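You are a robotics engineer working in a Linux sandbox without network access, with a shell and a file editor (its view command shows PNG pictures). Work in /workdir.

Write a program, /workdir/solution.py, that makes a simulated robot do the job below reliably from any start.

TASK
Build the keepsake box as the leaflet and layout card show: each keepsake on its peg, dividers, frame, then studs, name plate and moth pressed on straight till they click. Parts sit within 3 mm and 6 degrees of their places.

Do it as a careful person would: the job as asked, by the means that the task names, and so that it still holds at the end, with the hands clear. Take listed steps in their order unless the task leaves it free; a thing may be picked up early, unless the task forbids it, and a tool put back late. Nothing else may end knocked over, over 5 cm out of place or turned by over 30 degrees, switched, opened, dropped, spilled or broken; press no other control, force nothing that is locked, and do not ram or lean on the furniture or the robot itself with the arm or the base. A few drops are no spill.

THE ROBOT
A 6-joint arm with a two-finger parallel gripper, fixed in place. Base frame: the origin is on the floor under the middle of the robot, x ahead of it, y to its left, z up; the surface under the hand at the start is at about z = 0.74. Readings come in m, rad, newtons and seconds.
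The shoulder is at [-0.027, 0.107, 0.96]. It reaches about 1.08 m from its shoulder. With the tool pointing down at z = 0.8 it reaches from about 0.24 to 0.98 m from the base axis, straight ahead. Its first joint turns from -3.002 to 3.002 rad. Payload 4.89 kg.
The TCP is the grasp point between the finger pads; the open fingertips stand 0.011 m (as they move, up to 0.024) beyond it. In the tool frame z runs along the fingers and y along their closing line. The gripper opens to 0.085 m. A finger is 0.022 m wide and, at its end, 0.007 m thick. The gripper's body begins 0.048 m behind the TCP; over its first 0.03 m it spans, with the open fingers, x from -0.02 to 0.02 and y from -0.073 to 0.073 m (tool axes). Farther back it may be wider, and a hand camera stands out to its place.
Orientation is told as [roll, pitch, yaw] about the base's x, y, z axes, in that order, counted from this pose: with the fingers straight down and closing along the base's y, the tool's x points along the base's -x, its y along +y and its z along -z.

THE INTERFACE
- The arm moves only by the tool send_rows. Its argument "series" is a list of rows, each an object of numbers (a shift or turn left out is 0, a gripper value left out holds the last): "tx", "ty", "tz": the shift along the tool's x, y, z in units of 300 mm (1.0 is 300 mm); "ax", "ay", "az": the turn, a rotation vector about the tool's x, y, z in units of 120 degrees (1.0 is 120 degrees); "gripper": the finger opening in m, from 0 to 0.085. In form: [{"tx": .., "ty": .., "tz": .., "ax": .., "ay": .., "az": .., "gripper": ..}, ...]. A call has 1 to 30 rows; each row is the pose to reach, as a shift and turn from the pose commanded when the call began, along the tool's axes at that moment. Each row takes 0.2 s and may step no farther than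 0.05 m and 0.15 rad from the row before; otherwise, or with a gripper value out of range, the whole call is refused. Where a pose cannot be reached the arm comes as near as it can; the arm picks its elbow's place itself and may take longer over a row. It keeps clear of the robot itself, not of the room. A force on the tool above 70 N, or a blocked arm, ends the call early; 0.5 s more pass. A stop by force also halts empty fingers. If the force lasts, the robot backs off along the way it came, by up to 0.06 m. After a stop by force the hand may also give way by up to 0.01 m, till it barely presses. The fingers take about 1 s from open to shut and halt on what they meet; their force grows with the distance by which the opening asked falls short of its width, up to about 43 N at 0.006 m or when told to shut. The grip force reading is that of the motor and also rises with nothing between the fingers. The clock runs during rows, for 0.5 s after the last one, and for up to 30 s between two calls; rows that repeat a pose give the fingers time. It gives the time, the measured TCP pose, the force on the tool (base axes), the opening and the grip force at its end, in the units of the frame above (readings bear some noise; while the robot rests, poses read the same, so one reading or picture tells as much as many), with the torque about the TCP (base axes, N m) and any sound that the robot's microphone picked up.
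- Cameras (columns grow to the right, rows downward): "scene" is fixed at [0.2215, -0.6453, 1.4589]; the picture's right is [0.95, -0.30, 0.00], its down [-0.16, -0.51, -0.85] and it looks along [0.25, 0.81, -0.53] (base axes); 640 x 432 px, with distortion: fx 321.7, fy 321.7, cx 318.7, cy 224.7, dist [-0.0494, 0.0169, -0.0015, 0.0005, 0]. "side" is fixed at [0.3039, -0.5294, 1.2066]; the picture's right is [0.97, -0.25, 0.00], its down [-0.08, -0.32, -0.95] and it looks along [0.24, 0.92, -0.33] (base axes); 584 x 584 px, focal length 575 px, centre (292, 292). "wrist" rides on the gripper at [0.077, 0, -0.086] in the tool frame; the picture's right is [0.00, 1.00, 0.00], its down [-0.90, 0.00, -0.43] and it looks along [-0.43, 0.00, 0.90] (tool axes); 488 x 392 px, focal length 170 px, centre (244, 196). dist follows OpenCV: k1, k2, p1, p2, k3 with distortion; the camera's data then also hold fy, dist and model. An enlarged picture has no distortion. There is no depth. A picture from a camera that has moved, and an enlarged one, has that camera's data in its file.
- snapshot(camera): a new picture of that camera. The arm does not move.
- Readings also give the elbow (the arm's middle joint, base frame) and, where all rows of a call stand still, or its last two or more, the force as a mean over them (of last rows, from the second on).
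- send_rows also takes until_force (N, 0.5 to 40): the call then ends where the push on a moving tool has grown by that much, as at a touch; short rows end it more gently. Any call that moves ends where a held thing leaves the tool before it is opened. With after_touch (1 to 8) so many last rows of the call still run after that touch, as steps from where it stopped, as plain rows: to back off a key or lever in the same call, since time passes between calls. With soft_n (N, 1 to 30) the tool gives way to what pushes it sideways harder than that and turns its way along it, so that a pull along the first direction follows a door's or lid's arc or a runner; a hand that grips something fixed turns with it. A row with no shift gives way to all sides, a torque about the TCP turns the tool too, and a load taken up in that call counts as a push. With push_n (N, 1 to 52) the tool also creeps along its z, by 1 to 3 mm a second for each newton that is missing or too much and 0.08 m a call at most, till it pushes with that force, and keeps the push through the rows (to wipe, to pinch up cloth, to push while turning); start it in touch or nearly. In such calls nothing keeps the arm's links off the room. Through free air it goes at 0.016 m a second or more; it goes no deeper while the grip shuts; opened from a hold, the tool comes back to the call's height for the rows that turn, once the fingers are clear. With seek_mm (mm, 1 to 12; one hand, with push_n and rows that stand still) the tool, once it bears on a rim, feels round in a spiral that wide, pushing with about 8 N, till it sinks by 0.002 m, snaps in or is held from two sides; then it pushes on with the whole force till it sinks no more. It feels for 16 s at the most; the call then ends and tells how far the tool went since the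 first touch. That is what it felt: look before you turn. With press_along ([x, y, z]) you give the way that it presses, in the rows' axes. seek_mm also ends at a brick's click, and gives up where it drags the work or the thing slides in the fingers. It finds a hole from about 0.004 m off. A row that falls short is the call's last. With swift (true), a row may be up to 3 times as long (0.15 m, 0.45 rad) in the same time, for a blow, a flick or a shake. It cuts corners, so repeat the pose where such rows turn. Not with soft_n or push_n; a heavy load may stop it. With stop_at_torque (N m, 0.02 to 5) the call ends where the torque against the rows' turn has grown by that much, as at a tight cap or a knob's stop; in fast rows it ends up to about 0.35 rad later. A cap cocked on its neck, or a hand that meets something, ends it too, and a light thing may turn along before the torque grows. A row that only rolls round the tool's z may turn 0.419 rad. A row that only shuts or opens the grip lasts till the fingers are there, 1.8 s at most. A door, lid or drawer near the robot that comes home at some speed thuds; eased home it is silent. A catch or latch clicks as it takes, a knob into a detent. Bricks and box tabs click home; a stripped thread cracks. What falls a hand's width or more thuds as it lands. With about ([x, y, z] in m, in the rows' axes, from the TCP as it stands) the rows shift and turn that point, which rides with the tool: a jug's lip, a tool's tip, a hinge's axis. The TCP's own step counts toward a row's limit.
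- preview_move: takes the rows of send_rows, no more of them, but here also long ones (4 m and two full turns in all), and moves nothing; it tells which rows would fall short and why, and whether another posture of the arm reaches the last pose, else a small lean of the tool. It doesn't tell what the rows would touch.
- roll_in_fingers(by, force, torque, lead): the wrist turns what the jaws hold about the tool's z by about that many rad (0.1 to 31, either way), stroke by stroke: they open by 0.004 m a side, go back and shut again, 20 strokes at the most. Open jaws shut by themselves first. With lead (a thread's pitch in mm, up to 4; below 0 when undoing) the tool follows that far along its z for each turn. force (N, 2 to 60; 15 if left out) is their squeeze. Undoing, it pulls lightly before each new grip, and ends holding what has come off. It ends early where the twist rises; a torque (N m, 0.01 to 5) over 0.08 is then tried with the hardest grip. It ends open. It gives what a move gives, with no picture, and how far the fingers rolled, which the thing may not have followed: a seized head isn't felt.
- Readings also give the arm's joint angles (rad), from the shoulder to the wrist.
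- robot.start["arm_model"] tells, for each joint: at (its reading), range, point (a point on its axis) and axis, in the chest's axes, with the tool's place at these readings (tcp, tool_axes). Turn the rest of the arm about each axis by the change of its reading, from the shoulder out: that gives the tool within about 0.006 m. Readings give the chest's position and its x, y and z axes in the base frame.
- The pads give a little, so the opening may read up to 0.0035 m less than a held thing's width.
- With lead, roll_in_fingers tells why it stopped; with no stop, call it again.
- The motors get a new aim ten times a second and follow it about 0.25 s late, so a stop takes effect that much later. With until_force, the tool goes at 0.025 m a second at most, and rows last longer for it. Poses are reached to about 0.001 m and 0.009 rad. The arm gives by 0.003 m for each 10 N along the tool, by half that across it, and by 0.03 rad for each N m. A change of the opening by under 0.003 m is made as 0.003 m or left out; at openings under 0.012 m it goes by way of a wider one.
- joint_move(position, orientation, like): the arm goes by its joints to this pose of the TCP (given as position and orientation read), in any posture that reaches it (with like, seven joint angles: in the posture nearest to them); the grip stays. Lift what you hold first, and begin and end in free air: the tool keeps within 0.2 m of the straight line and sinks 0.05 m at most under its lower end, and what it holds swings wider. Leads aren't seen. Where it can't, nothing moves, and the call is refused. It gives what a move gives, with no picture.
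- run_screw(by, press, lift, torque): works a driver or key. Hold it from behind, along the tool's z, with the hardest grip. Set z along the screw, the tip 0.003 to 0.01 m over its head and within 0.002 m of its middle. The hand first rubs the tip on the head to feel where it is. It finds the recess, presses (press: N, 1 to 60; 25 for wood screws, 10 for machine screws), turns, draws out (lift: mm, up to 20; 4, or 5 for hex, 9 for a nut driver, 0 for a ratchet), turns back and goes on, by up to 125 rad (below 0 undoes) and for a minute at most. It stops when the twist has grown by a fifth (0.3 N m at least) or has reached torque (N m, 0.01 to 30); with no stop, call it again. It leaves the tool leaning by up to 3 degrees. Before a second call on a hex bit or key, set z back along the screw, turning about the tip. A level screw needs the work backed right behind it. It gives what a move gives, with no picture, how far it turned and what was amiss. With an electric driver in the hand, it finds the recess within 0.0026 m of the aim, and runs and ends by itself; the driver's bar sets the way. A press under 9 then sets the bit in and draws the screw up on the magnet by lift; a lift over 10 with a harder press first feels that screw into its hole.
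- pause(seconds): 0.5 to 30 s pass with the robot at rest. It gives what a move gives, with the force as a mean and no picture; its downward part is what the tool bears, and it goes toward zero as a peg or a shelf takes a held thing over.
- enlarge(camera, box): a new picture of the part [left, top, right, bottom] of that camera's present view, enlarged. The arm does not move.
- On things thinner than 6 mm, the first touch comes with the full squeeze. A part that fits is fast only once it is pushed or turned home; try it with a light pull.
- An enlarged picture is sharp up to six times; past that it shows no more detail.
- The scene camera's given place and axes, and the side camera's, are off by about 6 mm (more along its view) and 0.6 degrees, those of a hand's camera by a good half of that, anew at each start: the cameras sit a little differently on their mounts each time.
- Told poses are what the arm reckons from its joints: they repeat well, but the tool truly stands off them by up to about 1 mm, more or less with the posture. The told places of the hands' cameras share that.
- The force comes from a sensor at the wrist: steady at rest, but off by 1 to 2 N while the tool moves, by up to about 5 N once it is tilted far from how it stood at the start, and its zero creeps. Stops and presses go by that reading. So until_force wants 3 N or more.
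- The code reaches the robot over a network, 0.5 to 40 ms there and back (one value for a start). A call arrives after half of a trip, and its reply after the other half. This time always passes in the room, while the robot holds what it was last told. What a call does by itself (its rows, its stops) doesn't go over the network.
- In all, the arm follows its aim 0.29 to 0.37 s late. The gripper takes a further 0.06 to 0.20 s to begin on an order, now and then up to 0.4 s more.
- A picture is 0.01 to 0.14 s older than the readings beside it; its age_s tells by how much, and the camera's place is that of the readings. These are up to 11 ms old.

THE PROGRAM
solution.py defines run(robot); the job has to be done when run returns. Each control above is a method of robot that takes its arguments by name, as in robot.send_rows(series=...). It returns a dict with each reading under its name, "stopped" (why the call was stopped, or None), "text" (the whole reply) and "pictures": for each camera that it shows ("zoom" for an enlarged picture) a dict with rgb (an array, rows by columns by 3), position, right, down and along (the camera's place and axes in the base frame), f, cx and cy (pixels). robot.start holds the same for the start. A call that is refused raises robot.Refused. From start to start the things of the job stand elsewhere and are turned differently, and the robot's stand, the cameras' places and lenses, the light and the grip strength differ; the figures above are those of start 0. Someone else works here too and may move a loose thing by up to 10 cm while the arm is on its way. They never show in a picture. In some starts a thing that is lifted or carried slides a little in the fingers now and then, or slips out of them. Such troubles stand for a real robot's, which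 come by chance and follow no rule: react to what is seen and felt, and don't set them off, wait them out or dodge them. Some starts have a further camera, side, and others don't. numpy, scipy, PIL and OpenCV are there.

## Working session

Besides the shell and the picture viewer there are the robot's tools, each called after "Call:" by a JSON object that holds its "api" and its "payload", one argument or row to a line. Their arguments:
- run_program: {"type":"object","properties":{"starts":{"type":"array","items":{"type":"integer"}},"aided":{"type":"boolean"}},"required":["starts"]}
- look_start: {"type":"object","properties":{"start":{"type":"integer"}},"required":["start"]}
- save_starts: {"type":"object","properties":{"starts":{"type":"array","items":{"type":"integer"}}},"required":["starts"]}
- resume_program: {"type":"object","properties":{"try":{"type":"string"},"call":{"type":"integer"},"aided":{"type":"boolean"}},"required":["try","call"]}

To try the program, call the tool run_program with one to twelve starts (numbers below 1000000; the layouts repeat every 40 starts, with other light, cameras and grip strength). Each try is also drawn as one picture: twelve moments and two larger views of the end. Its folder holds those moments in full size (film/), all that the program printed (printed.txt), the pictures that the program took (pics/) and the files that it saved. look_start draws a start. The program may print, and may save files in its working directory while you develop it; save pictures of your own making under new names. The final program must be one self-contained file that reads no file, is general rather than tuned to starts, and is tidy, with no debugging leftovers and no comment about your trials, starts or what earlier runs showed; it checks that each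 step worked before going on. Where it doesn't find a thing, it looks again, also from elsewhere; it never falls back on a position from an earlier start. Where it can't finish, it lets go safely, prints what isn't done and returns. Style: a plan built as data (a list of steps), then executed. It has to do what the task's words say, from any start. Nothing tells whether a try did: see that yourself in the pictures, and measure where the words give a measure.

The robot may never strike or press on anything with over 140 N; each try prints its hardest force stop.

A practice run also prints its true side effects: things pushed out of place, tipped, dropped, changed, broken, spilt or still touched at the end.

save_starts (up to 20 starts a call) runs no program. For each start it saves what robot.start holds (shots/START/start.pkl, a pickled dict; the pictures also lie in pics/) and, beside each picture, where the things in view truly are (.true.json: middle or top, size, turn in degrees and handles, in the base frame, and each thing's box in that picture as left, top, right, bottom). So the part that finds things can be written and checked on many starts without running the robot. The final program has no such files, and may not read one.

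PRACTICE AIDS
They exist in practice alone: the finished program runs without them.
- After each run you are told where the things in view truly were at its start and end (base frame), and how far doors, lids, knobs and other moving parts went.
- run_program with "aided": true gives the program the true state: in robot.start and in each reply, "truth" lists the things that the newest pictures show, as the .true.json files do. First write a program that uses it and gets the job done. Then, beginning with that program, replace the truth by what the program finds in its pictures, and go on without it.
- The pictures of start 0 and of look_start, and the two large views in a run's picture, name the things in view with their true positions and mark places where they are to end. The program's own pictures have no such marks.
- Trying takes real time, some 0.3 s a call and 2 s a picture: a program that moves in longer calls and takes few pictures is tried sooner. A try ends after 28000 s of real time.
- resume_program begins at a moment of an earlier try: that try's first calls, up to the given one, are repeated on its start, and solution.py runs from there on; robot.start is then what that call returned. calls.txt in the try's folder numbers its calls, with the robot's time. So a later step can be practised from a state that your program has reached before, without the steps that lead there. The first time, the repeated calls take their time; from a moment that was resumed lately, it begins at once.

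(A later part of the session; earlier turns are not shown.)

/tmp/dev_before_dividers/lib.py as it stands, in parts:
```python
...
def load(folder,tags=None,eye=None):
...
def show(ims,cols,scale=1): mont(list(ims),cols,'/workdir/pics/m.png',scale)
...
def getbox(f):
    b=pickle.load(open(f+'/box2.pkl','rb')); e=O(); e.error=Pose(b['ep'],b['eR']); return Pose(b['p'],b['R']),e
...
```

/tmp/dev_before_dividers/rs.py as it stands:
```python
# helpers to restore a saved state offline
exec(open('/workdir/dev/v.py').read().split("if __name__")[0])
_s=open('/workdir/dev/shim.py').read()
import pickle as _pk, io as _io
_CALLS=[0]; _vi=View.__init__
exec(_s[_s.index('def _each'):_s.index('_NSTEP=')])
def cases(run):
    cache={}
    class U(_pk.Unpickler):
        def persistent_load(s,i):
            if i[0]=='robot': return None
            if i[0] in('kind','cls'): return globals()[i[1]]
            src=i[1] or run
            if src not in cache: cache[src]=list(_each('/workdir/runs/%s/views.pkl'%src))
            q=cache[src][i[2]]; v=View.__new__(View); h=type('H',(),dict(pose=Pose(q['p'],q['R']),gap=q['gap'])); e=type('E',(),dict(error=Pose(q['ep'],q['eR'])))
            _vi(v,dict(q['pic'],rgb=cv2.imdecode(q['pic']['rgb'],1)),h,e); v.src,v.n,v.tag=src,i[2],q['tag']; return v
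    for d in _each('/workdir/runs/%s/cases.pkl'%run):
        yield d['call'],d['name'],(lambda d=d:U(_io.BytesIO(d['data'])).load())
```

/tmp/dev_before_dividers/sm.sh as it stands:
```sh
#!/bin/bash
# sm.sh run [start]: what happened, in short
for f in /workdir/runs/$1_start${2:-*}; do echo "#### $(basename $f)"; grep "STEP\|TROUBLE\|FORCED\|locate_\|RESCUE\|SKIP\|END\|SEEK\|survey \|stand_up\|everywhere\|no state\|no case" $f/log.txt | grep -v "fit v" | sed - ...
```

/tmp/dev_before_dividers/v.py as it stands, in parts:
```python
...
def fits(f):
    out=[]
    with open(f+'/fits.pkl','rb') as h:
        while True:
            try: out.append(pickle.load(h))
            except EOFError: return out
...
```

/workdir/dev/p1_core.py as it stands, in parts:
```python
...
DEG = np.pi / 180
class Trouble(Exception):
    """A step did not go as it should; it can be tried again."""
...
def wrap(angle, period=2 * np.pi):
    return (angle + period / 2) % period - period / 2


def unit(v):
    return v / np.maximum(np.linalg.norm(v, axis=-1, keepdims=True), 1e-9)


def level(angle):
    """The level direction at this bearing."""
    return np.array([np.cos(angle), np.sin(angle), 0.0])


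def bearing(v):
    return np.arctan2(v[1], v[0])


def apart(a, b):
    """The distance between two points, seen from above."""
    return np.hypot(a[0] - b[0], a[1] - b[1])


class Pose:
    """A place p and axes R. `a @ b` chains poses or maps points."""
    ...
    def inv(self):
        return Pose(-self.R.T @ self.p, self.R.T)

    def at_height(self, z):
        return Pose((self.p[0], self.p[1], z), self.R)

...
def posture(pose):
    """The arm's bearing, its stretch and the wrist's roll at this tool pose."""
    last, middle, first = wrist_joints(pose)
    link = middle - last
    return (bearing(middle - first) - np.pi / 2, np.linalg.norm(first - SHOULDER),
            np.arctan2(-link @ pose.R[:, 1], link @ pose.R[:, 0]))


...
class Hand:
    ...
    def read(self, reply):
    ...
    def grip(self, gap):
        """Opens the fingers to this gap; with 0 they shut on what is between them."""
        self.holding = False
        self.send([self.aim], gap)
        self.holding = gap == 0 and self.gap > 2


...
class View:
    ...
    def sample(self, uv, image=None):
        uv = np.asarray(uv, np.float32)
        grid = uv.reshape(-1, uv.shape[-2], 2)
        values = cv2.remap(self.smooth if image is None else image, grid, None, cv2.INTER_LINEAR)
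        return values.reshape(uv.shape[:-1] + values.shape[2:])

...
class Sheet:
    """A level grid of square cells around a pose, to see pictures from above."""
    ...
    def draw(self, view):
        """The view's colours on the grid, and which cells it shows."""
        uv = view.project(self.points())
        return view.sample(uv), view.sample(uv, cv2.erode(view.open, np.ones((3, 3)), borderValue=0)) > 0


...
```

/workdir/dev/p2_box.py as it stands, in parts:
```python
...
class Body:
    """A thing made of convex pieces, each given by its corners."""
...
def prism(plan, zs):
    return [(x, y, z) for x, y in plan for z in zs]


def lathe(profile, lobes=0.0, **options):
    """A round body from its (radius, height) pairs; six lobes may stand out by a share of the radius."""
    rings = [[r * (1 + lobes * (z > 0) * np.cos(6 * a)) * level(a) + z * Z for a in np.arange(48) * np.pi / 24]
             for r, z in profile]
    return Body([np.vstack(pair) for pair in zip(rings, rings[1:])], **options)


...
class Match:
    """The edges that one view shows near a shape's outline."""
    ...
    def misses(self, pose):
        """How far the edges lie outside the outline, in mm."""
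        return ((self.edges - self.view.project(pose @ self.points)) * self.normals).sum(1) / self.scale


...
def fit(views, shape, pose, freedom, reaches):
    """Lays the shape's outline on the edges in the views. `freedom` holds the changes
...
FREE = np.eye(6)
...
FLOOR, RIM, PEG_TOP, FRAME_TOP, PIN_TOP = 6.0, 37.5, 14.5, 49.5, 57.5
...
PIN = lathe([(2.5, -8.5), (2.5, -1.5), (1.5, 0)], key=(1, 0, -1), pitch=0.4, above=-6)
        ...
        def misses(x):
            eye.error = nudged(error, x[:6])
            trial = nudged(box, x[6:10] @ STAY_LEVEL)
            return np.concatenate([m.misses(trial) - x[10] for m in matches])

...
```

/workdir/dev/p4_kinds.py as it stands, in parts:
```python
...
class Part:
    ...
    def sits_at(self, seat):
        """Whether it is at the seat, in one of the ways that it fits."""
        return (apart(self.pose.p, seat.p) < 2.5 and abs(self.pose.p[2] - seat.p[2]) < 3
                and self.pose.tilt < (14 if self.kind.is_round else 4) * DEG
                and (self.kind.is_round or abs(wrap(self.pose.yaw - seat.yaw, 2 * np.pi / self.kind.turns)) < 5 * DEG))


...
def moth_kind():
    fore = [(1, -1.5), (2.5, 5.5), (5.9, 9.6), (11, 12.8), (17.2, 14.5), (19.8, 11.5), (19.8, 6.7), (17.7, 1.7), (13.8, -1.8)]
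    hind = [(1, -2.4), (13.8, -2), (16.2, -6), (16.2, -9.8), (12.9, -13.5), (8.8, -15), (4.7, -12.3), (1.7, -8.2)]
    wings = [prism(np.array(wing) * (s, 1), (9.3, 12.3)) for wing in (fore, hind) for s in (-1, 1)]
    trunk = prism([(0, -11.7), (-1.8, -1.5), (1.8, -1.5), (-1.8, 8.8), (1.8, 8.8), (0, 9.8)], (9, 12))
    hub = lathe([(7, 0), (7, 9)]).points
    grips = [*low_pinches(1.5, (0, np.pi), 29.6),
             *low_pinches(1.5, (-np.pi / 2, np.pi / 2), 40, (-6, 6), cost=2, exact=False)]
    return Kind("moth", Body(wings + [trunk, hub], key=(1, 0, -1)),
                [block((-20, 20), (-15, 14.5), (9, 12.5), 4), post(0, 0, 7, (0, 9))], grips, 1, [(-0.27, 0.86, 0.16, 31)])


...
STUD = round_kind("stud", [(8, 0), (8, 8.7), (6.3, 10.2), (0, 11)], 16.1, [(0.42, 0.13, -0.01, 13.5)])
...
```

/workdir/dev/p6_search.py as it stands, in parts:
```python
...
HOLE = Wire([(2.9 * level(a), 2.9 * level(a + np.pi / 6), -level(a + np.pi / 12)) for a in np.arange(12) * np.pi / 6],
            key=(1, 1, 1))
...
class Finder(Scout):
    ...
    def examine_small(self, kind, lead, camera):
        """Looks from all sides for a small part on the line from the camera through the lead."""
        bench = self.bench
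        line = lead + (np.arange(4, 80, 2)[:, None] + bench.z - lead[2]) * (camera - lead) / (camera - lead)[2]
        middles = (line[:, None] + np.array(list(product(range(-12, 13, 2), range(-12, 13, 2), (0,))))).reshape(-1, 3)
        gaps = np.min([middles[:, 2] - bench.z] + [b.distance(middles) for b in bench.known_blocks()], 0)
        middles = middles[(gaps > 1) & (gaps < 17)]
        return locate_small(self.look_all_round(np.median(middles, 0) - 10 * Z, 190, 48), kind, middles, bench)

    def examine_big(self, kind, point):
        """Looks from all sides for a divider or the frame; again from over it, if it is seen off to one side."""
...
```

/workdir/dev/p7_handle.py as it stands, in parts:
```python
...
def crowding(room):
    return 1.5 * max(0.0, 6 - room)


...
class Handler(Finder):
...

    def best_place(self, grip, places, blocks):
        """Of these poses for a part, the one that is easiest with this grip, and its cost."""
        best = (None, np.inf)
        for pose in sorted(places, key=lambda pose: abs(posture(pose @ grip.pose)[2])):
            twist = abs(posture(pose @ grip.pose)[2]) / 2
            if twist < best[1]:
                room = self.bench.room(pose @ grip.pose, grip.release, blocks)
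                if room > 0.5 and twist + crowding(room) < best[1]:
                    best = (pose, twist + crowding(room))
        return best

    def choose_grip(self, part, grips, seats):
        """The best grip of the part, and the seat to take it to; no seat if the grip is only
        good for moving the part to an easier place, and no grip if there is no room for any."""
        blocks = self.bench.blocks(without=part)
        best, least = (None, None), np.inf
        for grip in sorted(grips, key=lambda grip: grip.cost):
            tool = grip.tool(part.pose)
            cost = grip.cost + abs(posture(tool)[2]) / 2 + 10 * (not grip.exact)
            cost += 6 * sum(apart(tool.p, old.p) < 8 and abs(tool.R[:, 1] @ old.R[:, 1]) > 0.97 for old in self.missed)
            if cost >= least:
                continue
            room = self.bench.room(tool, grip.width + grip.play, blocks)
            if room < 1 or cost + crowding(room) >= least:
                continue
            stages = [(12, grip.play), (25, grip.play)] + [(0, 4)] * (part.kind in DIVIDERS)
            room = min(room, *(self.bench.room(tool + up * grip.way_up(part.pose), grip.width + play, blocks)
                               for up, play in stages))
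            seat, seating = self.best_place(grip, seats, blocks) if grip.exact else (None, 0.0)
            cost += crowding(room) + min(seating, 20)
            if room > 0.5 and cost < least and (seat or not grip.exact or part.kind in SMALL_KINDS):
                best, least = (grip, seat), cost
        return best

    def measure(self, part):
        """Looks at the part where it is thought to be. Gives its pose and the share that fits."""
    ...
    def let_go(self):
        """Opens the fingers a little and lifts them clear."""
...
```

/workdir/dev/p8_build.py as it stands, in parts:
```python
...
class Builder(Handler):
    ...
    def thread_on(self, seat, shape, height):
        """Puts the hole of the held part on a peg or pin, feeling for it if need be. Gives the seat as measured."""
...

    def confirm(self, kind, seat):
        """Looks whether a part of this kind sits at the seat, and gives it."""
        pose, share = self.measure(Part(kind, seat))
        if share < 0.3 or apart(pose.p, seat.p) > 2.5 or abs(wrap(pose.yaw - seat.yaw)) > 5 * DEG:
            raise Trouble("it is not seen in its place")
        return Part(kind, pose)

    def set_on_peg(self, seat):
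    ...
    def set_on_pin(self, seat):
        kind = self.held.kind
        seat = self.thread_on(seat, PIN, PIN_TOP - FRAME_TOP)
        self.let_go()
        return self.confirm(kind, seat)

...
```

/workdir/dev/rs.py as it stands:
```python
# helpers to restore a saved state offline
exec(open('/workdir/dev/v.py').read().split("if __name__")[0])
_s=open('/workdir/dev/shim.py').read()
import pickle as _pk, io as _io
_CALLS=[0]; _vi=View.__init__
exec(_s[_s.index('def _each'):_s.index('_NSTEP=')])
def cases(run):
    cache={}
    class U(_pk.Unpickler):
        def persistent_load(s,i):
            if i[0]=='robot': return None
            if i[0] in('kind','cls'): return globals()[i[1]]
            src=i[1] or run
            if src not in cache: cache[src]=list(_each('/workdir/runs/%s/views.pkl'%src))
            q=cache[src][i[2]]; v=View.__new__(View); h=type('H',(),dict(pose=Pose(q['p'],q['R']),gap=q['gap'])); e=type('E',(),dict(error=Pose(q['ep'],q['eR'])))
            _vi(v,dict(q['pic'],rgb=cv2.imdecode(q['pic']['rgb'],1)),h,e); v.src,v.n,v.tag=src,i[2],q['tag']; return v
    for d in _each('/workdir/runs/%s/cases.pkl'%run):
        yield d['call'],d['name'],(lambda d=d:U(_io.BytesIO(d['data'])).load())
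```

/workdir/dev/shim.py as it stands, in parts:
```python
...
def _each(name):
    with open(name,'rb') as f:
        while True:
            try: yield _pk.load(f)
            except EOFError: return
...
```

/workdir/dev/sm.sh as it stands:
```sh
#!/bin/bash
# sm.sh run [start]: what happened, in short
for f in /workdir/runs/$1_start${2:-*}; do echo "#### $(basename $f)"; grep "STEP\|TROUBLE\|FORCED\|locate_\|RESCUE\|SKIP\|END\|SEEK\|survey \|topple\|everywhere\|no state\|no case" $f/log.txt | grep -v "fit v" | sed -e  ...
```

```bash
cd /workdir; for s in 40 41 42 44 45 48; do bash dev/sm.sh 035 $s | grep -v STEP | head -24; done
```

```text
#### 035_start40
[51] survey 15 blobs 2 boards True ['frame', 'short divider', 'long divider', 'short divider', 'long divider']
[123] !! TROUBLE in pick it is no longer where it was seen
[137] locate_small v61-64 [306. -93. 10.] tilt 179 pit -1 yaw 66 score 0.7 cpu 3
[210] !! TROUBLE in confirm it is not seen in its place
[229] locate_small v95-98 [ 1. -0. 17.] tilt 3 pit -1 yaw 55 score 0.6 cpu 3
[410] !! TROUBLE in pick it is no longer where it was seen
[421] locate_big v160-163 [261. 67. 20.] tilt 0 pit -0 yaw 0 score 0.6 cpu 2
[489] !! TROUBLE in travel a move was stopped: the part slipped out
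[499] locate_big v182-185 [-351. -40. 5.] tilt 0 pit -0 yaw 98 score 0.6 cpu 3
[643] !! TROUBLE in travel a move was stopped: the part slipped out
[659] locate_small v227-230 [-256. -42. 5.] tilt 4 pit 3 yaw 46 score 0.5 cpu 2
[756] locate_small v258-261 [-219. 34. 6.] tilt 1 pit 0 yaw -89 score 0.4 cpu 9
[765] locate_small v262-265 [-219. 34. 6.] tilt 1 pit -0 yaw -89 score 0.4 cpu 9
[792] END
#### 035_start41
[50] survey 16 blobs 2 boards True ['frame', 'short divider', 'long divider', 'short divider', 'long divider']
[151] !! TROUBLE in pick it is no longer where it was seen
[167] locate_small v71-74 [ 68. -165. 14.] tilt 0 pit 0 yaw 86 score 0.8 cpu 3
[232] !! TROUBLE in pick a move was stopped: the part slipped out
[233] !! TROUBLE in free_hand a move was stopped: row 3: the held thing left the tool
[317] SEEK
[344] SEEK
[520] SEEK
[521] !! TROUBLE in thread_on it does not go on
[544] locate_small v192-195 [-98. 156. 5.] tilt 4 pit 1 yaw 65 score 0.7 cpu 2
[730] END
#### 035_start42
[50] survey 17 blobs 2 boards True ['frame', 'short divider', 'long divider', 'short divider', 'long divider']
[513] locate_small v175-178 [-266. -62. 5.] tilt 3 pit 1 yaw 85 score 0.7 cpu 2
[693] END
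#### 035_start44
[50] survey 16 blobs 2 boards True ['frame', 'short divider', 'long divider', 'short divider', 'long divider']
[88] locate_small v39-42 [310. 10. 14.] tilt 180 pit 0 yaw 65 score 0.7 cpu 2
[189] !! TROUBLE in lower a move was stopped: the part slipped out
[208] locate_small v81-84 [-64. 0. 20.] tilt 0 pit 0 yaw 46 score 0.8 cpu 3
[272] locate_small v105-108 [333. 9. 14.] tilt 0 pit 0 yaw 85 score 0.7 cpu 3
[303] !! TROUBLE in pick it is no longer where it was seen
[320] locate_small v124-127 [ 164. -111. 13.] tilt 2 pit 1 yaw 84 score 0.7 cpu 3
[336] !! TROUBLE in check_hold it slid in the fingers
[361] locate_small v138-141 [-218. -38. 13.] tilt 1 pit 1 yaw 66 score 0.6 cpu 3
[578] !! TROUBLE in travel a move was stopped: the part slipped out
[587] locate_big v207-210 [-237. -50. 5.] tilt 0 pit 0 yaw 99 score 0.6 cpu 3
[684] locate_small v236-239 [-220. -15. 5.] tilt 5 pit 2 yaw 65 score 0.6 cpu 2
[758] locate_small v258-261 [-244. -16. 5.] tilt 1 pit 1 yaw 65 score 0.6 cpu 2
[843] !! TROUBLE in travel a move was stopped: the part slipped out
[862] locate_small v289-292 [-164. 57. 5.] tilt 0 pit 0 yaw 94 score 1.0 cpu 5
[919] SEEK
[925] END
#### 035_start45
[51] survey 15 blobs 2 boards True ['frame', 'short divider', 'long divider', 'short divider', 'long divider']
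[178] !! TROUBLE in check_hold it slid in the fingers
[201] locate_small v78-81 [-156. -101. 11.] tilt 133 pit -15 yaw -58 score 0.6 cpu 2
[204] grip 11.9 w 26.7 lean 48 play 12 RESCUE then 60 -> tilt 36
[232] locate_small v87-90 [-170. -103. 11.] tilt 2 pit 1 yaw 85 score 0.7 cpu 3
[253] SEEK
[707] END
#### 035_start48
[51] survey 15 blobs 2 boards True ['frame', 'short divider', 'long divider', 'short divider', 'long divider']
[413] !! TROUBLE in travel a move was stopped: the part slipped out
[423] locate_big v148-151 [263. 128. 17.] tilt 93 pit -0 yaw -174 score 0.7 cpu 2
[426] grip 8.0 w 31.0 lean 0 play 14 RESCUE then 0 -> tilt 90
[434] topple
[436] !! TROUBLE in travel a move was stopped: the part slipped out
[445] locate_big v154-157 [310. 144. 2.] tilt 96 pit 0 yaw 95 score 0.7 cpu 2
[454] locate_big v158-161 [310. 145. 2.] tilt 91 pit 0 yaw 95 score 0.6 cpu 2
[457] grip 36.0 w 31.0 lean 0 play 14 RESCUE then 0 -> tilt 90
[467] !! TROUBLE in travel a move was stopped: the part slipped out
[477] locate_big v164-167 [369. 88. 2.] tilt 96 pit 0 yaw 58 score 0.7 cpu 2
[480] grip 8.0 w 31.0 lean 0 play 14 RESCUE then 0 -> tilt 90
[482] !! TROUBLE in pick it is no longer where it was seen
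[491] locate_big v170-173 [372. 171. 2.] tilt 96 pit 0 yaw 58 score 0.7 cpu 3
[500] locate_big v174-177 [372. 171. 2.] tilt 94 pit 0 yaw 58 score 0.7 cpu 3
[503] grip 8.0 w 31.0 lean 0 play 14 RESCUE then 0 -> tilt 90
[509] topple
[764] SEEK
[770] END
```

```bash
cd /workdir && cat > dev/fin.py <<'E'
# fin.py RUN... : the last picture of each try, rectified at the height of the caps
exec(open('/workdir/dev/rs.py').read())
ims=[]
for r in sys.argv[1:]:
    for f in sorted(glob.glob(f'/workdir/runs/{r}_start*')):
        n=sum(1 for _ in _each(f+'/views.pkl')); v=load(f,[n-1])[0]; box,_=getbox(f)
        c,_=Sheet(box@Pose((0,0,58)),(250,210),0.6).draw(v); im=np.ascontiguousarray(np.clip(c*1.2,0,255)[::-1,:,::-1].astype(np.uint8))
        cv2.putText(im,f.split('/')[-1],(3,12),0,0.45,(0,255,255),1); ims.append(im)
show(ims,4,1)
E
python3 dev/fin.py 034 035; ls runs/035_start40/pics | tail -3; ls runs/035_start40/pics | wc -l
```

```text
848_zoom.png
850_zoom.json
850_zoom.png
554
```

View /workdir/pics/m.png

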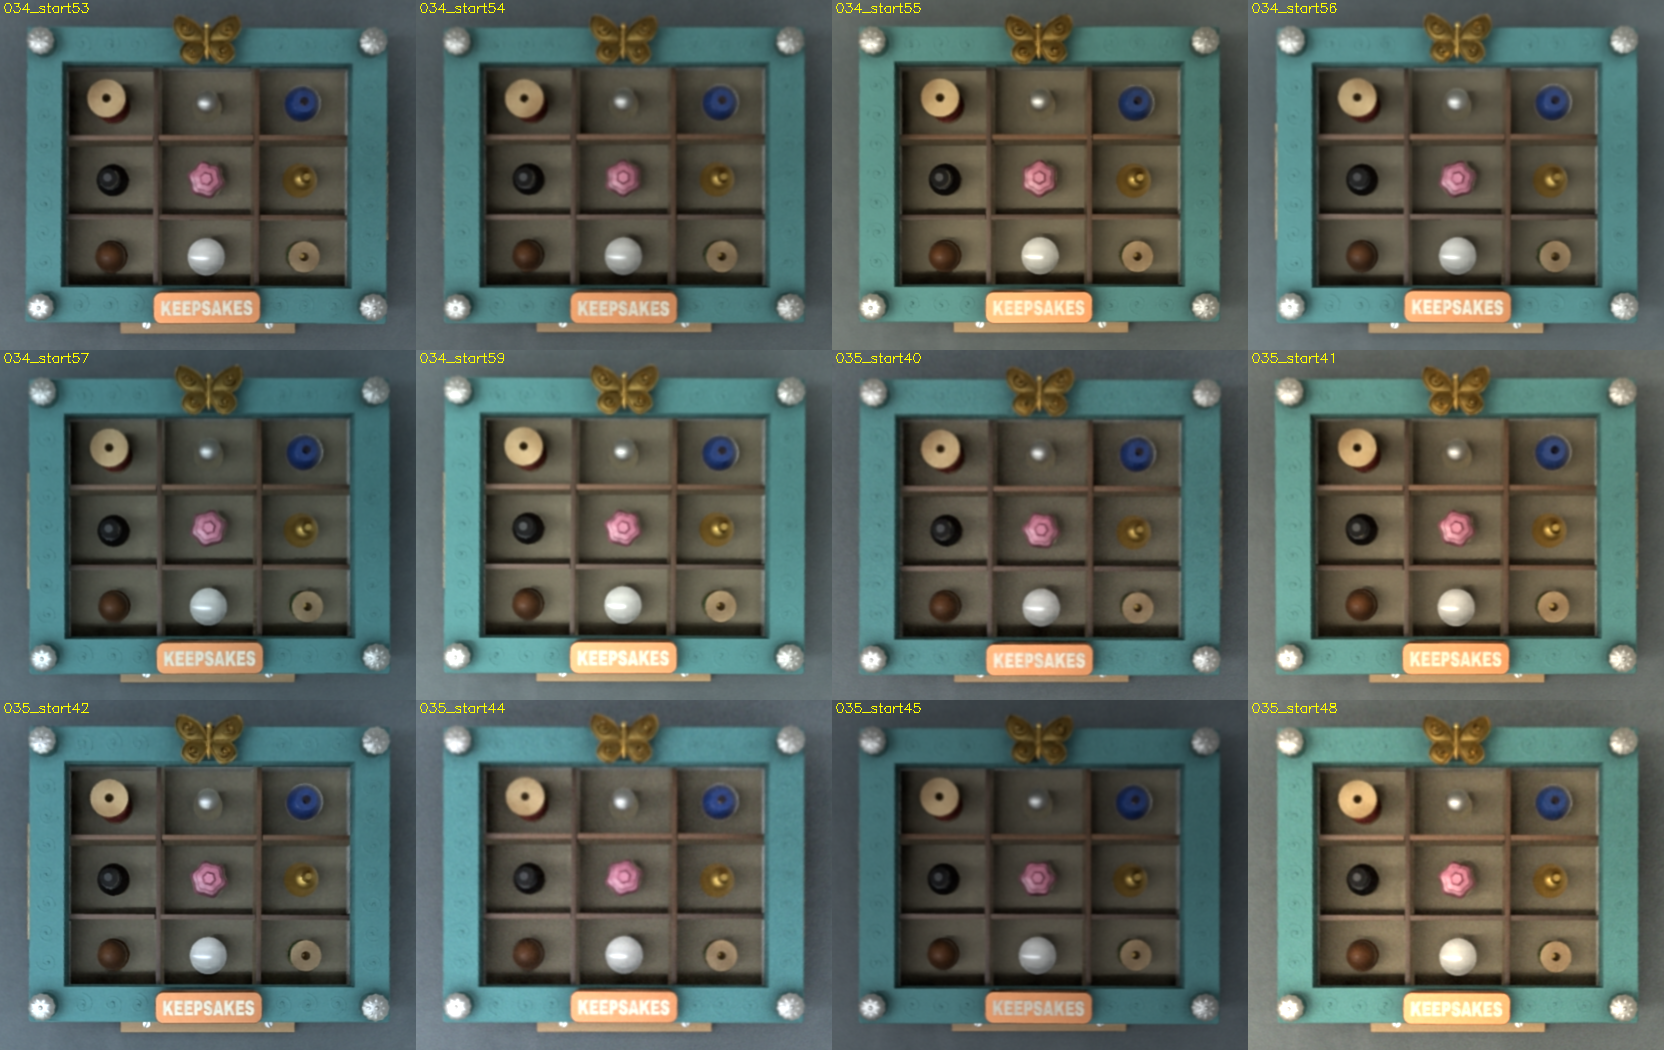

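```bash
cd /workdir; awk '/\[5[01][0-9]\||\[52[0-2]\|/' runs/035_start41/log.txt | cut -c1-150 | tail -14; echo; for f in runs/02[6-9]_start* runs/03[0-5]_start*; do awk -v f=$(basename $f) '/== STEP/{k=$5} /locate_small/{if(k=="moth") print f,$0}' $f/log.txt 2>/dev/null; done | sed 's/  */ /g' | cut -c1-110; echo; for f in runs/03[45]_start*; do awk -v f=$(basename $f) '/== STEP/{k=$5} /confirm/&&/share/{for(i=1;i<=NF;i++) if($i=="share" && $(i+1)<0.45) printf "%s:%s ",k,$(i+1)}' $f/log.txt; done
```

```text
[506|734]    fit v183 measure<close_on STUD share 0.90 d(tool) [-0.07  0.07 -0.  ] dyaw 0.00 
[506|734]    fit v183 measure<close_on STUD share 0.93 d(tool) [-0.05  0.06 -0.  ] dyaw 0.00 
[508|735]    fit v184 measure<close_on STUD share 0.95 d(tool) [-0.32  0.17 -0.  ] dyaw 0.00 
[508|735]    fit v184 measure<close_on STUD share 0.98 d(tool) [-0.32  0.09 -0.  ] dyaw 0.00 
[509|737]   held gap 15.9 [-0.37  0.09 25.02] nominal [ 0.  0. 25.]
[515|747]    fit v185 check_hold<aim_at_tip STUD share 0.86 d(tool) [0.   0.   0.68] dyaw 0.00 
[516|747]    fit v186 aim_at_tip<thread_on PIN share 0.86 d(tool) [ 0.69 -0.18 -0.  ] dyaw 0.00 
[520|753]    rows 5 {'until_force': 5} z 825.0 gap 15.9 F [-0.2 -1.4  0.5] row 4: the force on the tool cha 
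[520|753]   lower -> 11.1
[520|753]    SEEK
[521|759]    rows 5 {'push_n': 8, 'seek_mm': 3} z 819.0 gap 15.9 F [ 0.1 -0.2  1.7] row 5: it sank and bears again,  
[521|759] !! TROUBLE in thread_on it does not go on
[521|759]    free_hand
[522|760]    set_aside

031_start10 [2274|3858] locate_small v848-851 [-183.11 65.57 6.16] tilt 179 yaw 129 score 0.68 cpu 9
031_start10 [2309|3931] locate_small v859-862 [-202.38 72.76 6.05] tilt 1 yaw -95 score 0.52 cpu 9
031_start11 [1906|2998] locate_small v536-539 [-232.35 100.18 6.06] tilt 178 yaw -119 score 0.68 cpu 8
031_start11 [1942|3071] locate_small v547-550 [-258.09 90.55 6.49] tilt 1 yaw 170 score 0.46 cpu 8
031_start3 [2177|3388] locate_small v878-881 [-99.3 172.36 6.11] tilt 1 yaw 67 score 0.54 cpu 8
031_start6 [960|1410] locate_small v298-301 [-226.65 107.55 5.74] tilt 179 yaw -124 score 0.71 cpu 8
031_start6 [996|1483] locate_small v309-312 [-209.25 82.85 6.05] tilt 1 yaw 172 score 0.39 cpu 8
035_start40 [756|1129] locate_small v258-261 [-219. 34. 6.] tilt 1 pit 0 yaw -89 score 0.48 cpu 9
035_start40 [765|1159] locate_small v262-265 [-219. 34. 6.] tilt 1 pit -0 yaw -89 score 0.42 cpu 9

frame:0.43 bobbin:0.39 
```

```bash
cd /workdir && sed -n '/STEP 4 /,/STEP 5 /p' runs/035_start40/log.txt | grep -A6 "lower ->" | cut -c1-150 | head -12; sed -n '/STEP 15 /,/STEP 16 /p' runs/034_start56/log.txt | grep -B8 -A3 "TROUBLE" | cut -c1-150 | head -16;  sed -n '/STEP 11 /,/STEP 12 /p' runs/035_start40/log.txt | grep -B5 "TROUBLE" | cut -c1-150 | head -8; sed -n '/STEP 5 /,/STEP 6 /p' runs/035_start41/log.txt | grep -B5 -A4 "TROUBLE" | cut -c1-150 | head -14
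```

```text
[207|298]   lower -> -1.2
[210|301]    fit v89 measure<confirm FLOWER share 0.78 d(tool) [ 0.98 -0.35  0.  ] dyaw 7.67 
[210|301]    fit v89 measure<confirm FLOWER share 0.76 d(tool) [ 1.16 -0.41  0.  ] dyaw 3.42 
[210|301] !! TROUBLE in confirm it is not seen in its place
[210|301]    free_hand
[221|315]    lead [ 2.21  1.24 10.  ]
[229|331]    locate_small v95-98 [ 1. -0. 17.] tilt 3 pit -1 yaw 55 score 0.65 cpu 3
[667|974]    fit v221 check_hold<aim_at_tip STUD share 0.98 d(tool) [0.   0.   0.75] dyaw 0.00 up 0.3
[668|974]    fit v222 aim_at_tip<thread_on PIN share 0.92 d(tool) [ 0.5  -0.02 -0.  ] dyaw 0.00 
[672|979]    rows 5 {'until_force': 5} z 820.8 gap 16.1 F [-0.4 -0.6 -0.1] row 5: the force on the tool cha 
[672|979]   lower -> 5.7
[672|979]    SEEK
[673|986]    rows 5 {'push_n': 8, 'seek_mm': 3} z 816.7 gap 16.1 F [-1.7 -1.3  2.5] row 5: it sank and bears again,  
[676|989]    fit v223 measure<confirm STUD share 0.79 d(tool) [-3.06 -0.18  0.  ] dyaw 0.00 
[676|989]    fit v223 measure<confirm STUD share 0.72 d(tool) [-3.05 -0.22  0.  ] dyaw 0.00 
[676|989] !! TROUBLE in confirm it is not seen in its place
[676|989]    free_hand
[687|1002]    lead [114.35  95.75  10.  ]
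[695|1017]    locate_small v229-232 [101.  81.  57.] tilt 1 pit 0 yaw 44 score 0.81 cpu 4
[406|604]    look_round
[408|608]   found [261.  67.  20.] tilt 0 pit 0 yaw -0
[408|608]   grip cost 4.8 [ 0.   0.  42.5] w 3.0 lean 0 rock 0 play 9 seat True 
[410|612]    fit v159 measure<pick SHORT share 0.39 d(tool) [-1.32 -0.27 -0.  ] dyaw -0.07 
[410|612]    fit v159 measure<pick None share 0.32 d(tool) [-1.32 -1.17  0.  ] dyaw -1.53 
[410|612] !! TROUBLE in pick it is no longer where it was seen
[229|318]    fit v95 measure<close_on BELL share 0.83 d(tool) [0.26 0.1  0.  ] dyaw 0.00 
[229|318]    fit v95 measure<close_on BELL share 0.91 d(tool) [0.26 0.1  0.  ] dyaw 0.00 
[231|319]    fit v96 measure<close_on BELL share 0.94 d(tool) [-0.83  0.16  0.  ] dyaw 0.00 
[231|319]    fit v96 measure<close_on BELL share 0.98 d(tool) [-0.82  0.16  0.  ] dyaw 0.00 
[232|321]    rows 3 {} z 791.6 gap 0.0 F [ 0.1 -0.7  0.5] row 3: the held thing left the t 
[232|321] !! TROUBLE in pick a move was stopped: the part slipped out
[232|321]    free_hand
[233|322]    rows 6 {} z 819.4 gap 0.0 F [ 0.1 -1.1  0.4] row 3: the held thing left the t 
[233|322] !! TROUBLE in free_hand a move was stopped: stopped in row 3: the held thing left the tool; the commanded pose is now the measured one
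[233|322]    free_hand
[242|334]    look_round
[247|339]    fit v103 recognise<search_table BELL share 0.66 d(tool) [-2.17  0.01 -0.  ] dyaw 0.00 
[247|339]    fit v103 recognise<search_table BELL share 0.87 d(tool) [-0.2   0.01 -0.  ] dyaw 0.00 
```

```bash
cd /workdir && python3 dev/v.py 4 0.8 035:40:258,259,260,261
```

```text
(no output)
```

View /workdir/pics/m.png

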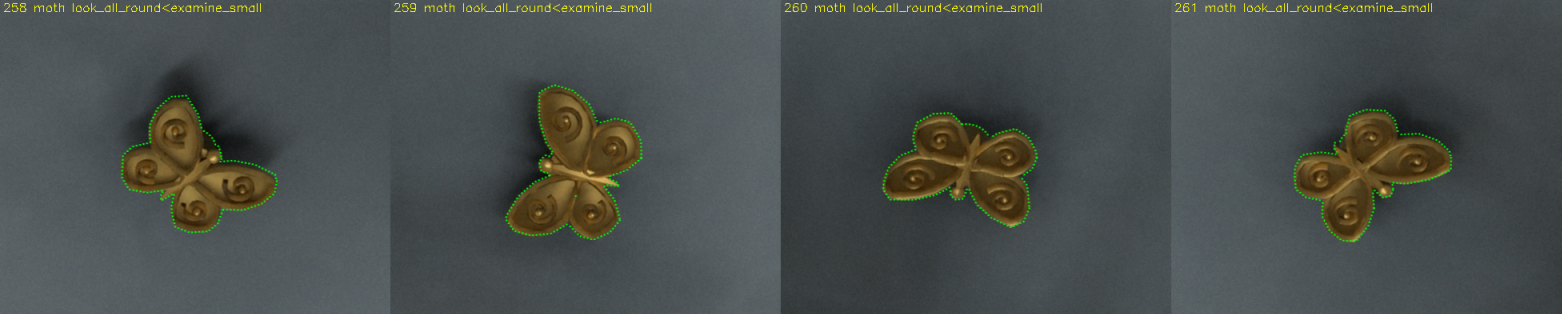

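```bash
cd /workdir && cat > /tmp/e9.py <<'E'
exec(open('/workdir/dev/rs.py').read())
C=[]
for run,v0 in (('031_start10',848),('031_start10',859),('031_start11',536),('031_start11',547),('031_start3',878),('031_start6',298),('031_start6',309),('035_start40',258)):
    f='/workdir/runs/'+run; q=[q for q in fits(f) if q['v']==v0 and q['who']=='locate_small'][0]
    C.append((load(f,list(range(v0,v0+4))),Pose(q['p'],q['R'])))
fore = np.array([(1, -1.5), (2.5, 5.5), (5.9, 9.6), (11, 12.8), (17.2, 14.5), (19.8, 11.5), (19.8, 6.7), (17.7, 1.7), (13.8, -1.8)])
hind = np.array([(1, -2.4), (13.8, -2), (16.2, -6), (16.2, -9.8), (12.9, -13.5), (8.8, -15), (4.7, -12.3), (1.7, -8.2)])
def model(x):
    f=fore+x[6:15,None]*unit(fore-fore.mean(0))+(0,x[4]); h=hind+x[15:23,None]*unit(hind-hind.mean(0))+(0,x[4])
    wings=[prism(w*(s,1),(9.3+x[0],12.3+x[1])) for w in (f,h) for s in (-1,1)]
    trunk=prism(np.array([(0, -11.7), (-1.8, -1.5), (1.8, -1.5), (-1.8, 8.8), (1.8, 8.8), (0, 9.8)])+(0,x[4]),(9+x[5],12+x[3]))
    return Body(wings+[trunk,lathe([(7+x[2],0),(7+x[2],9)]).points],key=(1,0,-1)),f,h
def cost(x):
    b=model(x)[0]; t=0;n=0
    for views,pose in C:
        for v in views:
            m=Match(v,b,pose,1.5); e=m.misses(pose); t+=np.minimum(e**2,1).sum()+(m.seen-len(e))*1.0; n+=m.seen
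    return t/n
x=np.zeros(23)
for it in range(4):
    b=model(x)[0]; R=[fit(v,b,p,FREE,(1.5,1,0.7)) for v,p in C]; C=[(v,r[0]) for (v,_),r in zip(C,R)]
    print('shares',np.array([r[1] for r in R]),'z',np.array([(r[0]@b.points)[:,2].min()-740 for r in R]),cost(x))
    best=cost(x)
    for i in range(23):
        for d in (0.3,-0.3):
            moved=False
            while True:
                y=x.copy(); y[i]+=d; c=cost(y)
                if c<best-2e-4: x,best,moved=y,c,True
                else: break
            if moved: break
    print(x)
print(model(x)[1].round(1).tolist(),model(x)[2].round(1).tolist())
for v,p in C:
    if p.R[2,2]<0:
        h,s=fit(v,HOLE,p,FREE[:3],(1.0,0.6)); print('hole',p.inv()@h.p,s)
E
time python3 /tmp/e9.py; for f in runs/03[45]_start*; do sed -n '/STEP 19 /,$p' $f/log.txt | grep "held gap\|lower ->" | tail -2 | sed -e 's/^\[[^]]*\] *//' -e 's/nominal.*//' | tr '\n' ' '; echo; done
```

```text
shares [0.57 0.55 0.59 0.48 0.59 0.58 0.42 0.51] z [ 0.19  0.01 -0.17  0.24 -0.94 -0.95 -0.82  0.7 ] 0.2421311655691233
[ 0.6 -0.3  0.   0.   0.   0.6  0.   0.   0.   0.   0.   0.3  0.3  0.   0.   0.   0.   0.   0.  -0.3  0.   0.   0. ]
shares [0.67 0.62 0.68 0.62 0.69 0.66 0.53 0.6 ] z [ 0.85  0.24  0.94  0.5  -0.76 -0.16 -0.47  1.11] 0.15961414318792966
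[ 0.6 -0.3  0.   0.   0.   0.6  0.3  0.   0.   0.   0.   0.3  0.3 -0.3  0.   0.3 -0.3  0.   0.  -0.3 -0.3  0.   0. ]
shares [0.64 0.63 0.66 0.61 0.71 0.68 0.54 0.6 ] z [ 0.92  0.28  0.94  0.49 -0.73 -0.18 -0.4   1.16] 0.15143195045479083
[ 0.6 -0.3  0.  -0.3  0.   0.9  0.3  0.   0.   0.   0.   0.3  0.3 -0.3  0.   0.6 -0.3  0.   0.3 -0.3 -0.3  0.   0. ]
shares [0.68 0.67 0.7  0.6  0.69 0.66 0.53 0.61] z [ 0.94  0.32  0.94  0.46 -0.74 -0.18 -0.42  1.15] 0.15123519856312997
[ 0.6 -0.3  0.  -0.6  0.   1.2  0.3  0.   0.   0.   0.   0.3  0.3 -0.3  0.   0.6 -0.3  0.   0.  -0.3 -0.3  0.   0. ]
[[0.8, -1.7], [2.5, 5.5], [5.9, 9.6], [11.0, 12.8], [17.2, 14.5], [20.1, 11.7], [20.1, 6.7], [17.5, 1.9], [13.8, -1.8]] [[0.5, -2.0], [13.6, -2.3], [16.2, -6.0], [16.2, -9.8], [12.7, -13.3], [8.8, -14.7], [4.7, -12.3], [1.7, -8.2]]
hole [0.05 0.18 0.07] 0.8680555555555556
hole [0.07 0.07 0.17] 0.8680555555555556
hole [-0.05  0.17  0.04] 0.8263888888888888
held gap 29.6 [ 0.26 -0.41 24.99]  lower -> 2.2 
held gap 29.7 [-0.52  0.15 24.53]  lower -> 3.7 
held gap 29.5 [-0.07  0.   24.56]  lower -> 5.4 
held gap 29.7 [-0.14  0.14 24.87]  lower -> 1.8 
held gap 29.6 [ 0.09 -0.11 24.66]  lower -> 0.6 
held gap 29.7 [-0.93 -0.23 24.23]  lower -> 5.9 
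held gap 29.6 [ 0.19 -0.13 24.99]  lower -> 0.9 
held gap 29.7 [-1.1   0.07 24.22]  lower -> 3.8 
held gap 29.6 [-0.06 -0.03 24.78]  lower -> 1.9 
held gap 29.6 [ 0.25  0.38 24.52]  lower -> 6.6 
held gap 29.5 [-0.15 -0.39 24.46]  lower -> 2.6 
held gap 29.5 [ 0.24 -0.15 24.22]  lower -> 7.2 
real	0m12.109s
user	0m11.376s
sys	0m0.643s
```

```bash
cd /workdir && cp -r dev /tmp/dev_before_tidy && python3 - <<'E'
def sub(p,a,b):
    p='/workdir/dev/'+p; s=open(p).read(); assert s.count(a)==1,(p,a,s.count(a)); open(p,'w').write(s.replace(a,b))
# moth model
sub('p4_kinds.py','''    fore = [(1, -1.5), (2.5, 5.5), (5.9, 9.6), (11, 12.8), (17.2, 14.5), (19.8, 11.5), (19.8, 6.7), (17.7, 1.7), (13.8, -1.8)]
    hind = [(1, -2.4), (13.8, -2), (16.2, -6), (16.2, -9.8), (12.9, -13.5), (8.8, -15), (4.7, -12.3), (1.7, -8.2)]
    wings = [prism(np.array(wing) * (s, 1), (9.3, 12.3)) for wing in (fore, hind) for s in (-1, 1)]
    trunk = prism([(0, -11.7), (-1.8, -1.5), (1.8, -1.5), (-1.8, 8.8), (1.8, 8.8), (0, 9.8)], (9, 12))''',
'''    fore = [(0.8, -1.7), (2.5, 5.5), (5.9, 9.6), (11, 12.8), (17.2, 14.5), (20.1, 11.7), (20.1, 6.7), (17.5, 1.9),
            (13.8, -1.8)]
    hind = [(0.5, -2), (13.6, -2.3), (16.2, -6), (16.2, -9.8), (12.7, -13.3), (8.8, -14.7), (4.7, -12.3), (1.7, -8.2)]
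    wings = [prism(np.array(wing) * (s, 1), (9.9, 12)) for wing in (fore, hind) for s in (-1, 1)]
    trunk = prism([(0, -11.7), (-1.8, -1.5), (1.8, -1.5), (-1.8, 8.8), (1.8, 8.8), (0, 9.8)], (9.9, 11.8))''')
# confirm
sub('p8_build.py','''    def confirm(self, kind, seat):
        """Looks whether a part of this kind sits at the seat, and gives it."""
        pose, share = self.measure(Part(kind, seat))
        if share < 0.3 or apart(pose.p, seat.p) > 2.5 or abs(wrap(pose.yaw - seat.yaw)) > 5 * DEG:
            raise Trouble("it is not seen in its place")
        return Part(kind, pose)
''','''    def confirm(self, kind, seat, proud=0.0):
        """Looks whether a part of this kind sits at the seat, or up to `proud` over it, and gives it."""
        for height in sorted({0.0, proud}):
            pose, share = self.measure(Part(kind, seat + height * Z))
            part = Part(kind, pose.at_height(seat.p[2]))
            if share >= 0.3 and part.sits_at(seat):
                return part
        raise Trouble("it is not seen in its place")
''')
sub('p8_build.py','''        seat = self.thread_on(seat, PIN, PIN_TOP - FRAME_TOP)
        self.let_go()
        return self.confirm(kind, seat)''','''        seat = self.thread_on(seat, PIN, PIN_TOP - FRAME_TOP)
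        self.let_go()
        return self.confirm(kind, seat, proud=4.0)''')
# seats: the camera on the inner side
sub('p7_handle.py','''    def best_place(self, grip, places, blocks):
        """Of these poses for a part, the one that is easiest with this grip, and its cost."""
        best = (None, np.inf)
        for pose in sorted(places, key=lambda pose: abs(posture(pose @ grip.pose)[2])):
            twist = abs(posture(pose @ grip.pose)[2]) / 2
            if twist < best[1]:
                room = self.bench.room(pose @ grip.pose, grip.release, blocks)
                if room > 0.5 and twist + crowding(room) < best[1]:
                    best = (pose, twist + crowding(room))
        return best
''','''    def best_seat(self, kind, grip, seats, blocks):
        """Of these seats, the one that is easiest with this grip, and its cost. A stud had better
        come to its pin from outside the box."""
        def awkwardness(seat):
            tool = seat @ grip.pose
            from_inside = 1 + tool.R[:, 0] @ level(bearing(seat.p - self.bench.box.p))
            return abs(posture(tool)[2]) / 2 + from_inside * (kind is STUD)

        best, least = None, np.inf
        for seat in sorted(seats, key=awkwardness):
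            cost = awkwardness(seat)
            if cost < least:
                room = self.bench.room(seat @ grip.pose, grip.release, blocks)
                if room > 0.5 and cost + crowding(room) < least:
                    best, least = seat, cost + crowding(room)
        return best, least
''')
sub('p7_handle.py','self.best_place(grip, seats, blocks)','self.best_seat(part.kind, grip, seats, blocks)')
# guards
sub('p1_core.py','''        uv = np.asarray(uv, np.float32)
        grid = uv.reshape(-1, uv.shape[-2], 2)
        values = cv2.remap(self.smooth if image is None else image, grid, None, cv2.INTER_LINEAR)
        return values.reshape(uv.shape[:-1] + values.shape[2:])''','''        uv, image = np.asarray(uv, np.float32), self.smooth if image is None else image
        shape = uv.shape[:-1] + image.shape[2:]
        if uv.size == 0:
            return np.zeros(shape, image.dtype)
        return cv2.remap(image, uv.reshape(-1, uv.shape[-2], 2), None, cv2.INTER_LINEAR).reshape(shape)''')
sub('p6_search.py','''        middles = middles[(gaps > 1) & (gaps < 17)]
''','''        middles = middles[(gaps > 1) & (gaps < 17)]
        if len(middles) == 0:
            return None, 0.0
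''')
E
awk 'length>120{print FILENAME":"FNR": "$0}' dev/p[0-9]_*.py | sed 's/dev\///'; python3 -m pyflakes --version; python3 -m flake8 --version
```

```text
p1_core.py:255:             far_off = np.linalg.norm(miss.p) > 6 + 0.4 * np.linalg.norm(self.force) or np.linalg.norm(rotvec(miss.R)) > 0.1
p3_table.py:69:             blobs.append(Blob(pose, size, area, differs[patch].mean(0), apart(middle, view.pose.p) / (view.pose.p - middle)[2]))
p3_table.py:119:     return np.where((np.abs(x) < 78) & (np.abs(y) < 85), np.where((np.abs(x) < 22) & (np.abs(y) < 66), 1, 0.8 * slot), np.nan)
p4_kinds.py:138:     for yaw, lean, shift, rock, depth in product((0, np.pi), (0, -20, 20, -35, 35), (0, -24, 24, -36, 36, -50, 50, -66, 66),
p4_kinds.py:180:                 [block((-20, 20), (-15, 14.5), (9, 12.5), 4), post(0, 0, 7, (0, 9))], grips, 1, [(-0.27, 0.86, 0.16, 31)])
p4_kinds.py:193: BELL = round_kind("bell", [(12, 0), (11.8, 1.5), (9, 6.2), (8.3, 15), (6.1, 19), (2.5, 20.7), (2.5, 24), (4, 26), (2, 28.6)],
p4_kinds.py:199: BOBBIN = round_kind("bobbin", [(10, 0), (10, 2.4), (9.4, 3), (9.4, 18), (10, 18.6), (10, 21)], 20, [(0.2, 0.5, 0.08, 22.4)])
p5_bench.py:87:         in_view = cv2.erode(shown.astype(np.uint8), disc(42), borderValue=0) > cv2.dilate(hidden.astype(np.uint8), disc(16))
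p6_look.py:102:         return Record(sheet, self.eye.close(sheet.pose @ (np.array(list(product((-1, 1), (-1, 1), (0,)))) * (*size, 0) / 2)))
p6_look.py:168:             seeds = [bench.rack @ Pose((along, y + aside, 5)) for along, aside in ((0, 0), (0, -4), (0, 4), (-5, 0), (5, 0))]
p6_look.py:201:         shares.append(sum((np.abs(m.misses(part.pose)) < 1.6).sum() for m in matches) / (1 + sum(m.seen for m in matches)))
p6_search.py:29:     slopes = np.array([np.linalg.norm(gx * np.cos(a) + gy * np.sin(a), axis=2) for a in np.arange(8) * np.pi / 8], np.float32)
p6_search.py:31:     return np.vstack([cv2.GaussianBlur(cv2.dilate(c / (c + 3), disc(reach)) * view.open, (0, 0), reach / 2) for c in clear])
p6_search.py:40:     attitudes = [(roll, pitch, yaw) for roll, pitch, yaw in product(rolls, pitches, range(0, 360, 10 if kind is PLATE else 20))
p6_search.py:66:         total += 2 * max((lettering_score(view, part.pose) - 0.45 for towards, view in facing if towards > 0.3), default=0)
p6_search.py:80:             found.append((share + 0.25 * marks(views, way) - 0.03 * np.clip(bench.afloat(way.points()) - 0.8, 0, 8), way))
p6_search.py:118:         trials = np.r_[point[:2], bench.z + 35, 0, 0, 0] + random.uniform(-1, 1, (24000, 6)) * (120, 120, 35, *spread, np.pi / 2)
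p6_search.py:124:         pose, share = best_fit(views, kind.shape if kind is FRAME else kind.plain_shape, starts, FREE, (4, 2.5, 1.5, 0.8))
p6_search.py:125:         hues = [view.sample(view.project(pose @ (points + kind.middle)), image).mean() for view, image in zip(views, maps)]
p6_search.py:155:         lying = flat((*part.middle[:2], bench.z + 1.5), part.pose.yaw) @ Pose(R=turn(np.sign(part.roll) * np.pi / 2 * X))
p6_search.py:200:             if np.linalg.norm(np.maximum(np.abs(sheet.pose.inv() @ point)[:2] - np.array(sheet.size) / 2 + 30, 0)) < radius:
p7_handle.py:70:             yield Grip(part.pose.inv() @ Pose(tips - tip_length(width) * ahead, axes), width, np.ptp(between) - width + play,
p7_handle.py:72:                        reach=0.0 if not on_edges or depth > zs.max() else 6.0 if tips[2] < table + 2 else 2.5, topples=topples)
p7_handle.py:199:             tool = flat((*part.middle[:2], height + tip_length(0)), way) @ Pose((-behind, aside, 0), tool_axes(yaw * DEG))
p8_build.py:224:     *(Step(kind, flat((x, y, FLOOR)), Builder.set_on_peg) for y, row in CARD.items() for x, kind in zip((-64, 0, 64), row)),
python3.13: No module named pyflakes
python3.13: No module named flake8
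```

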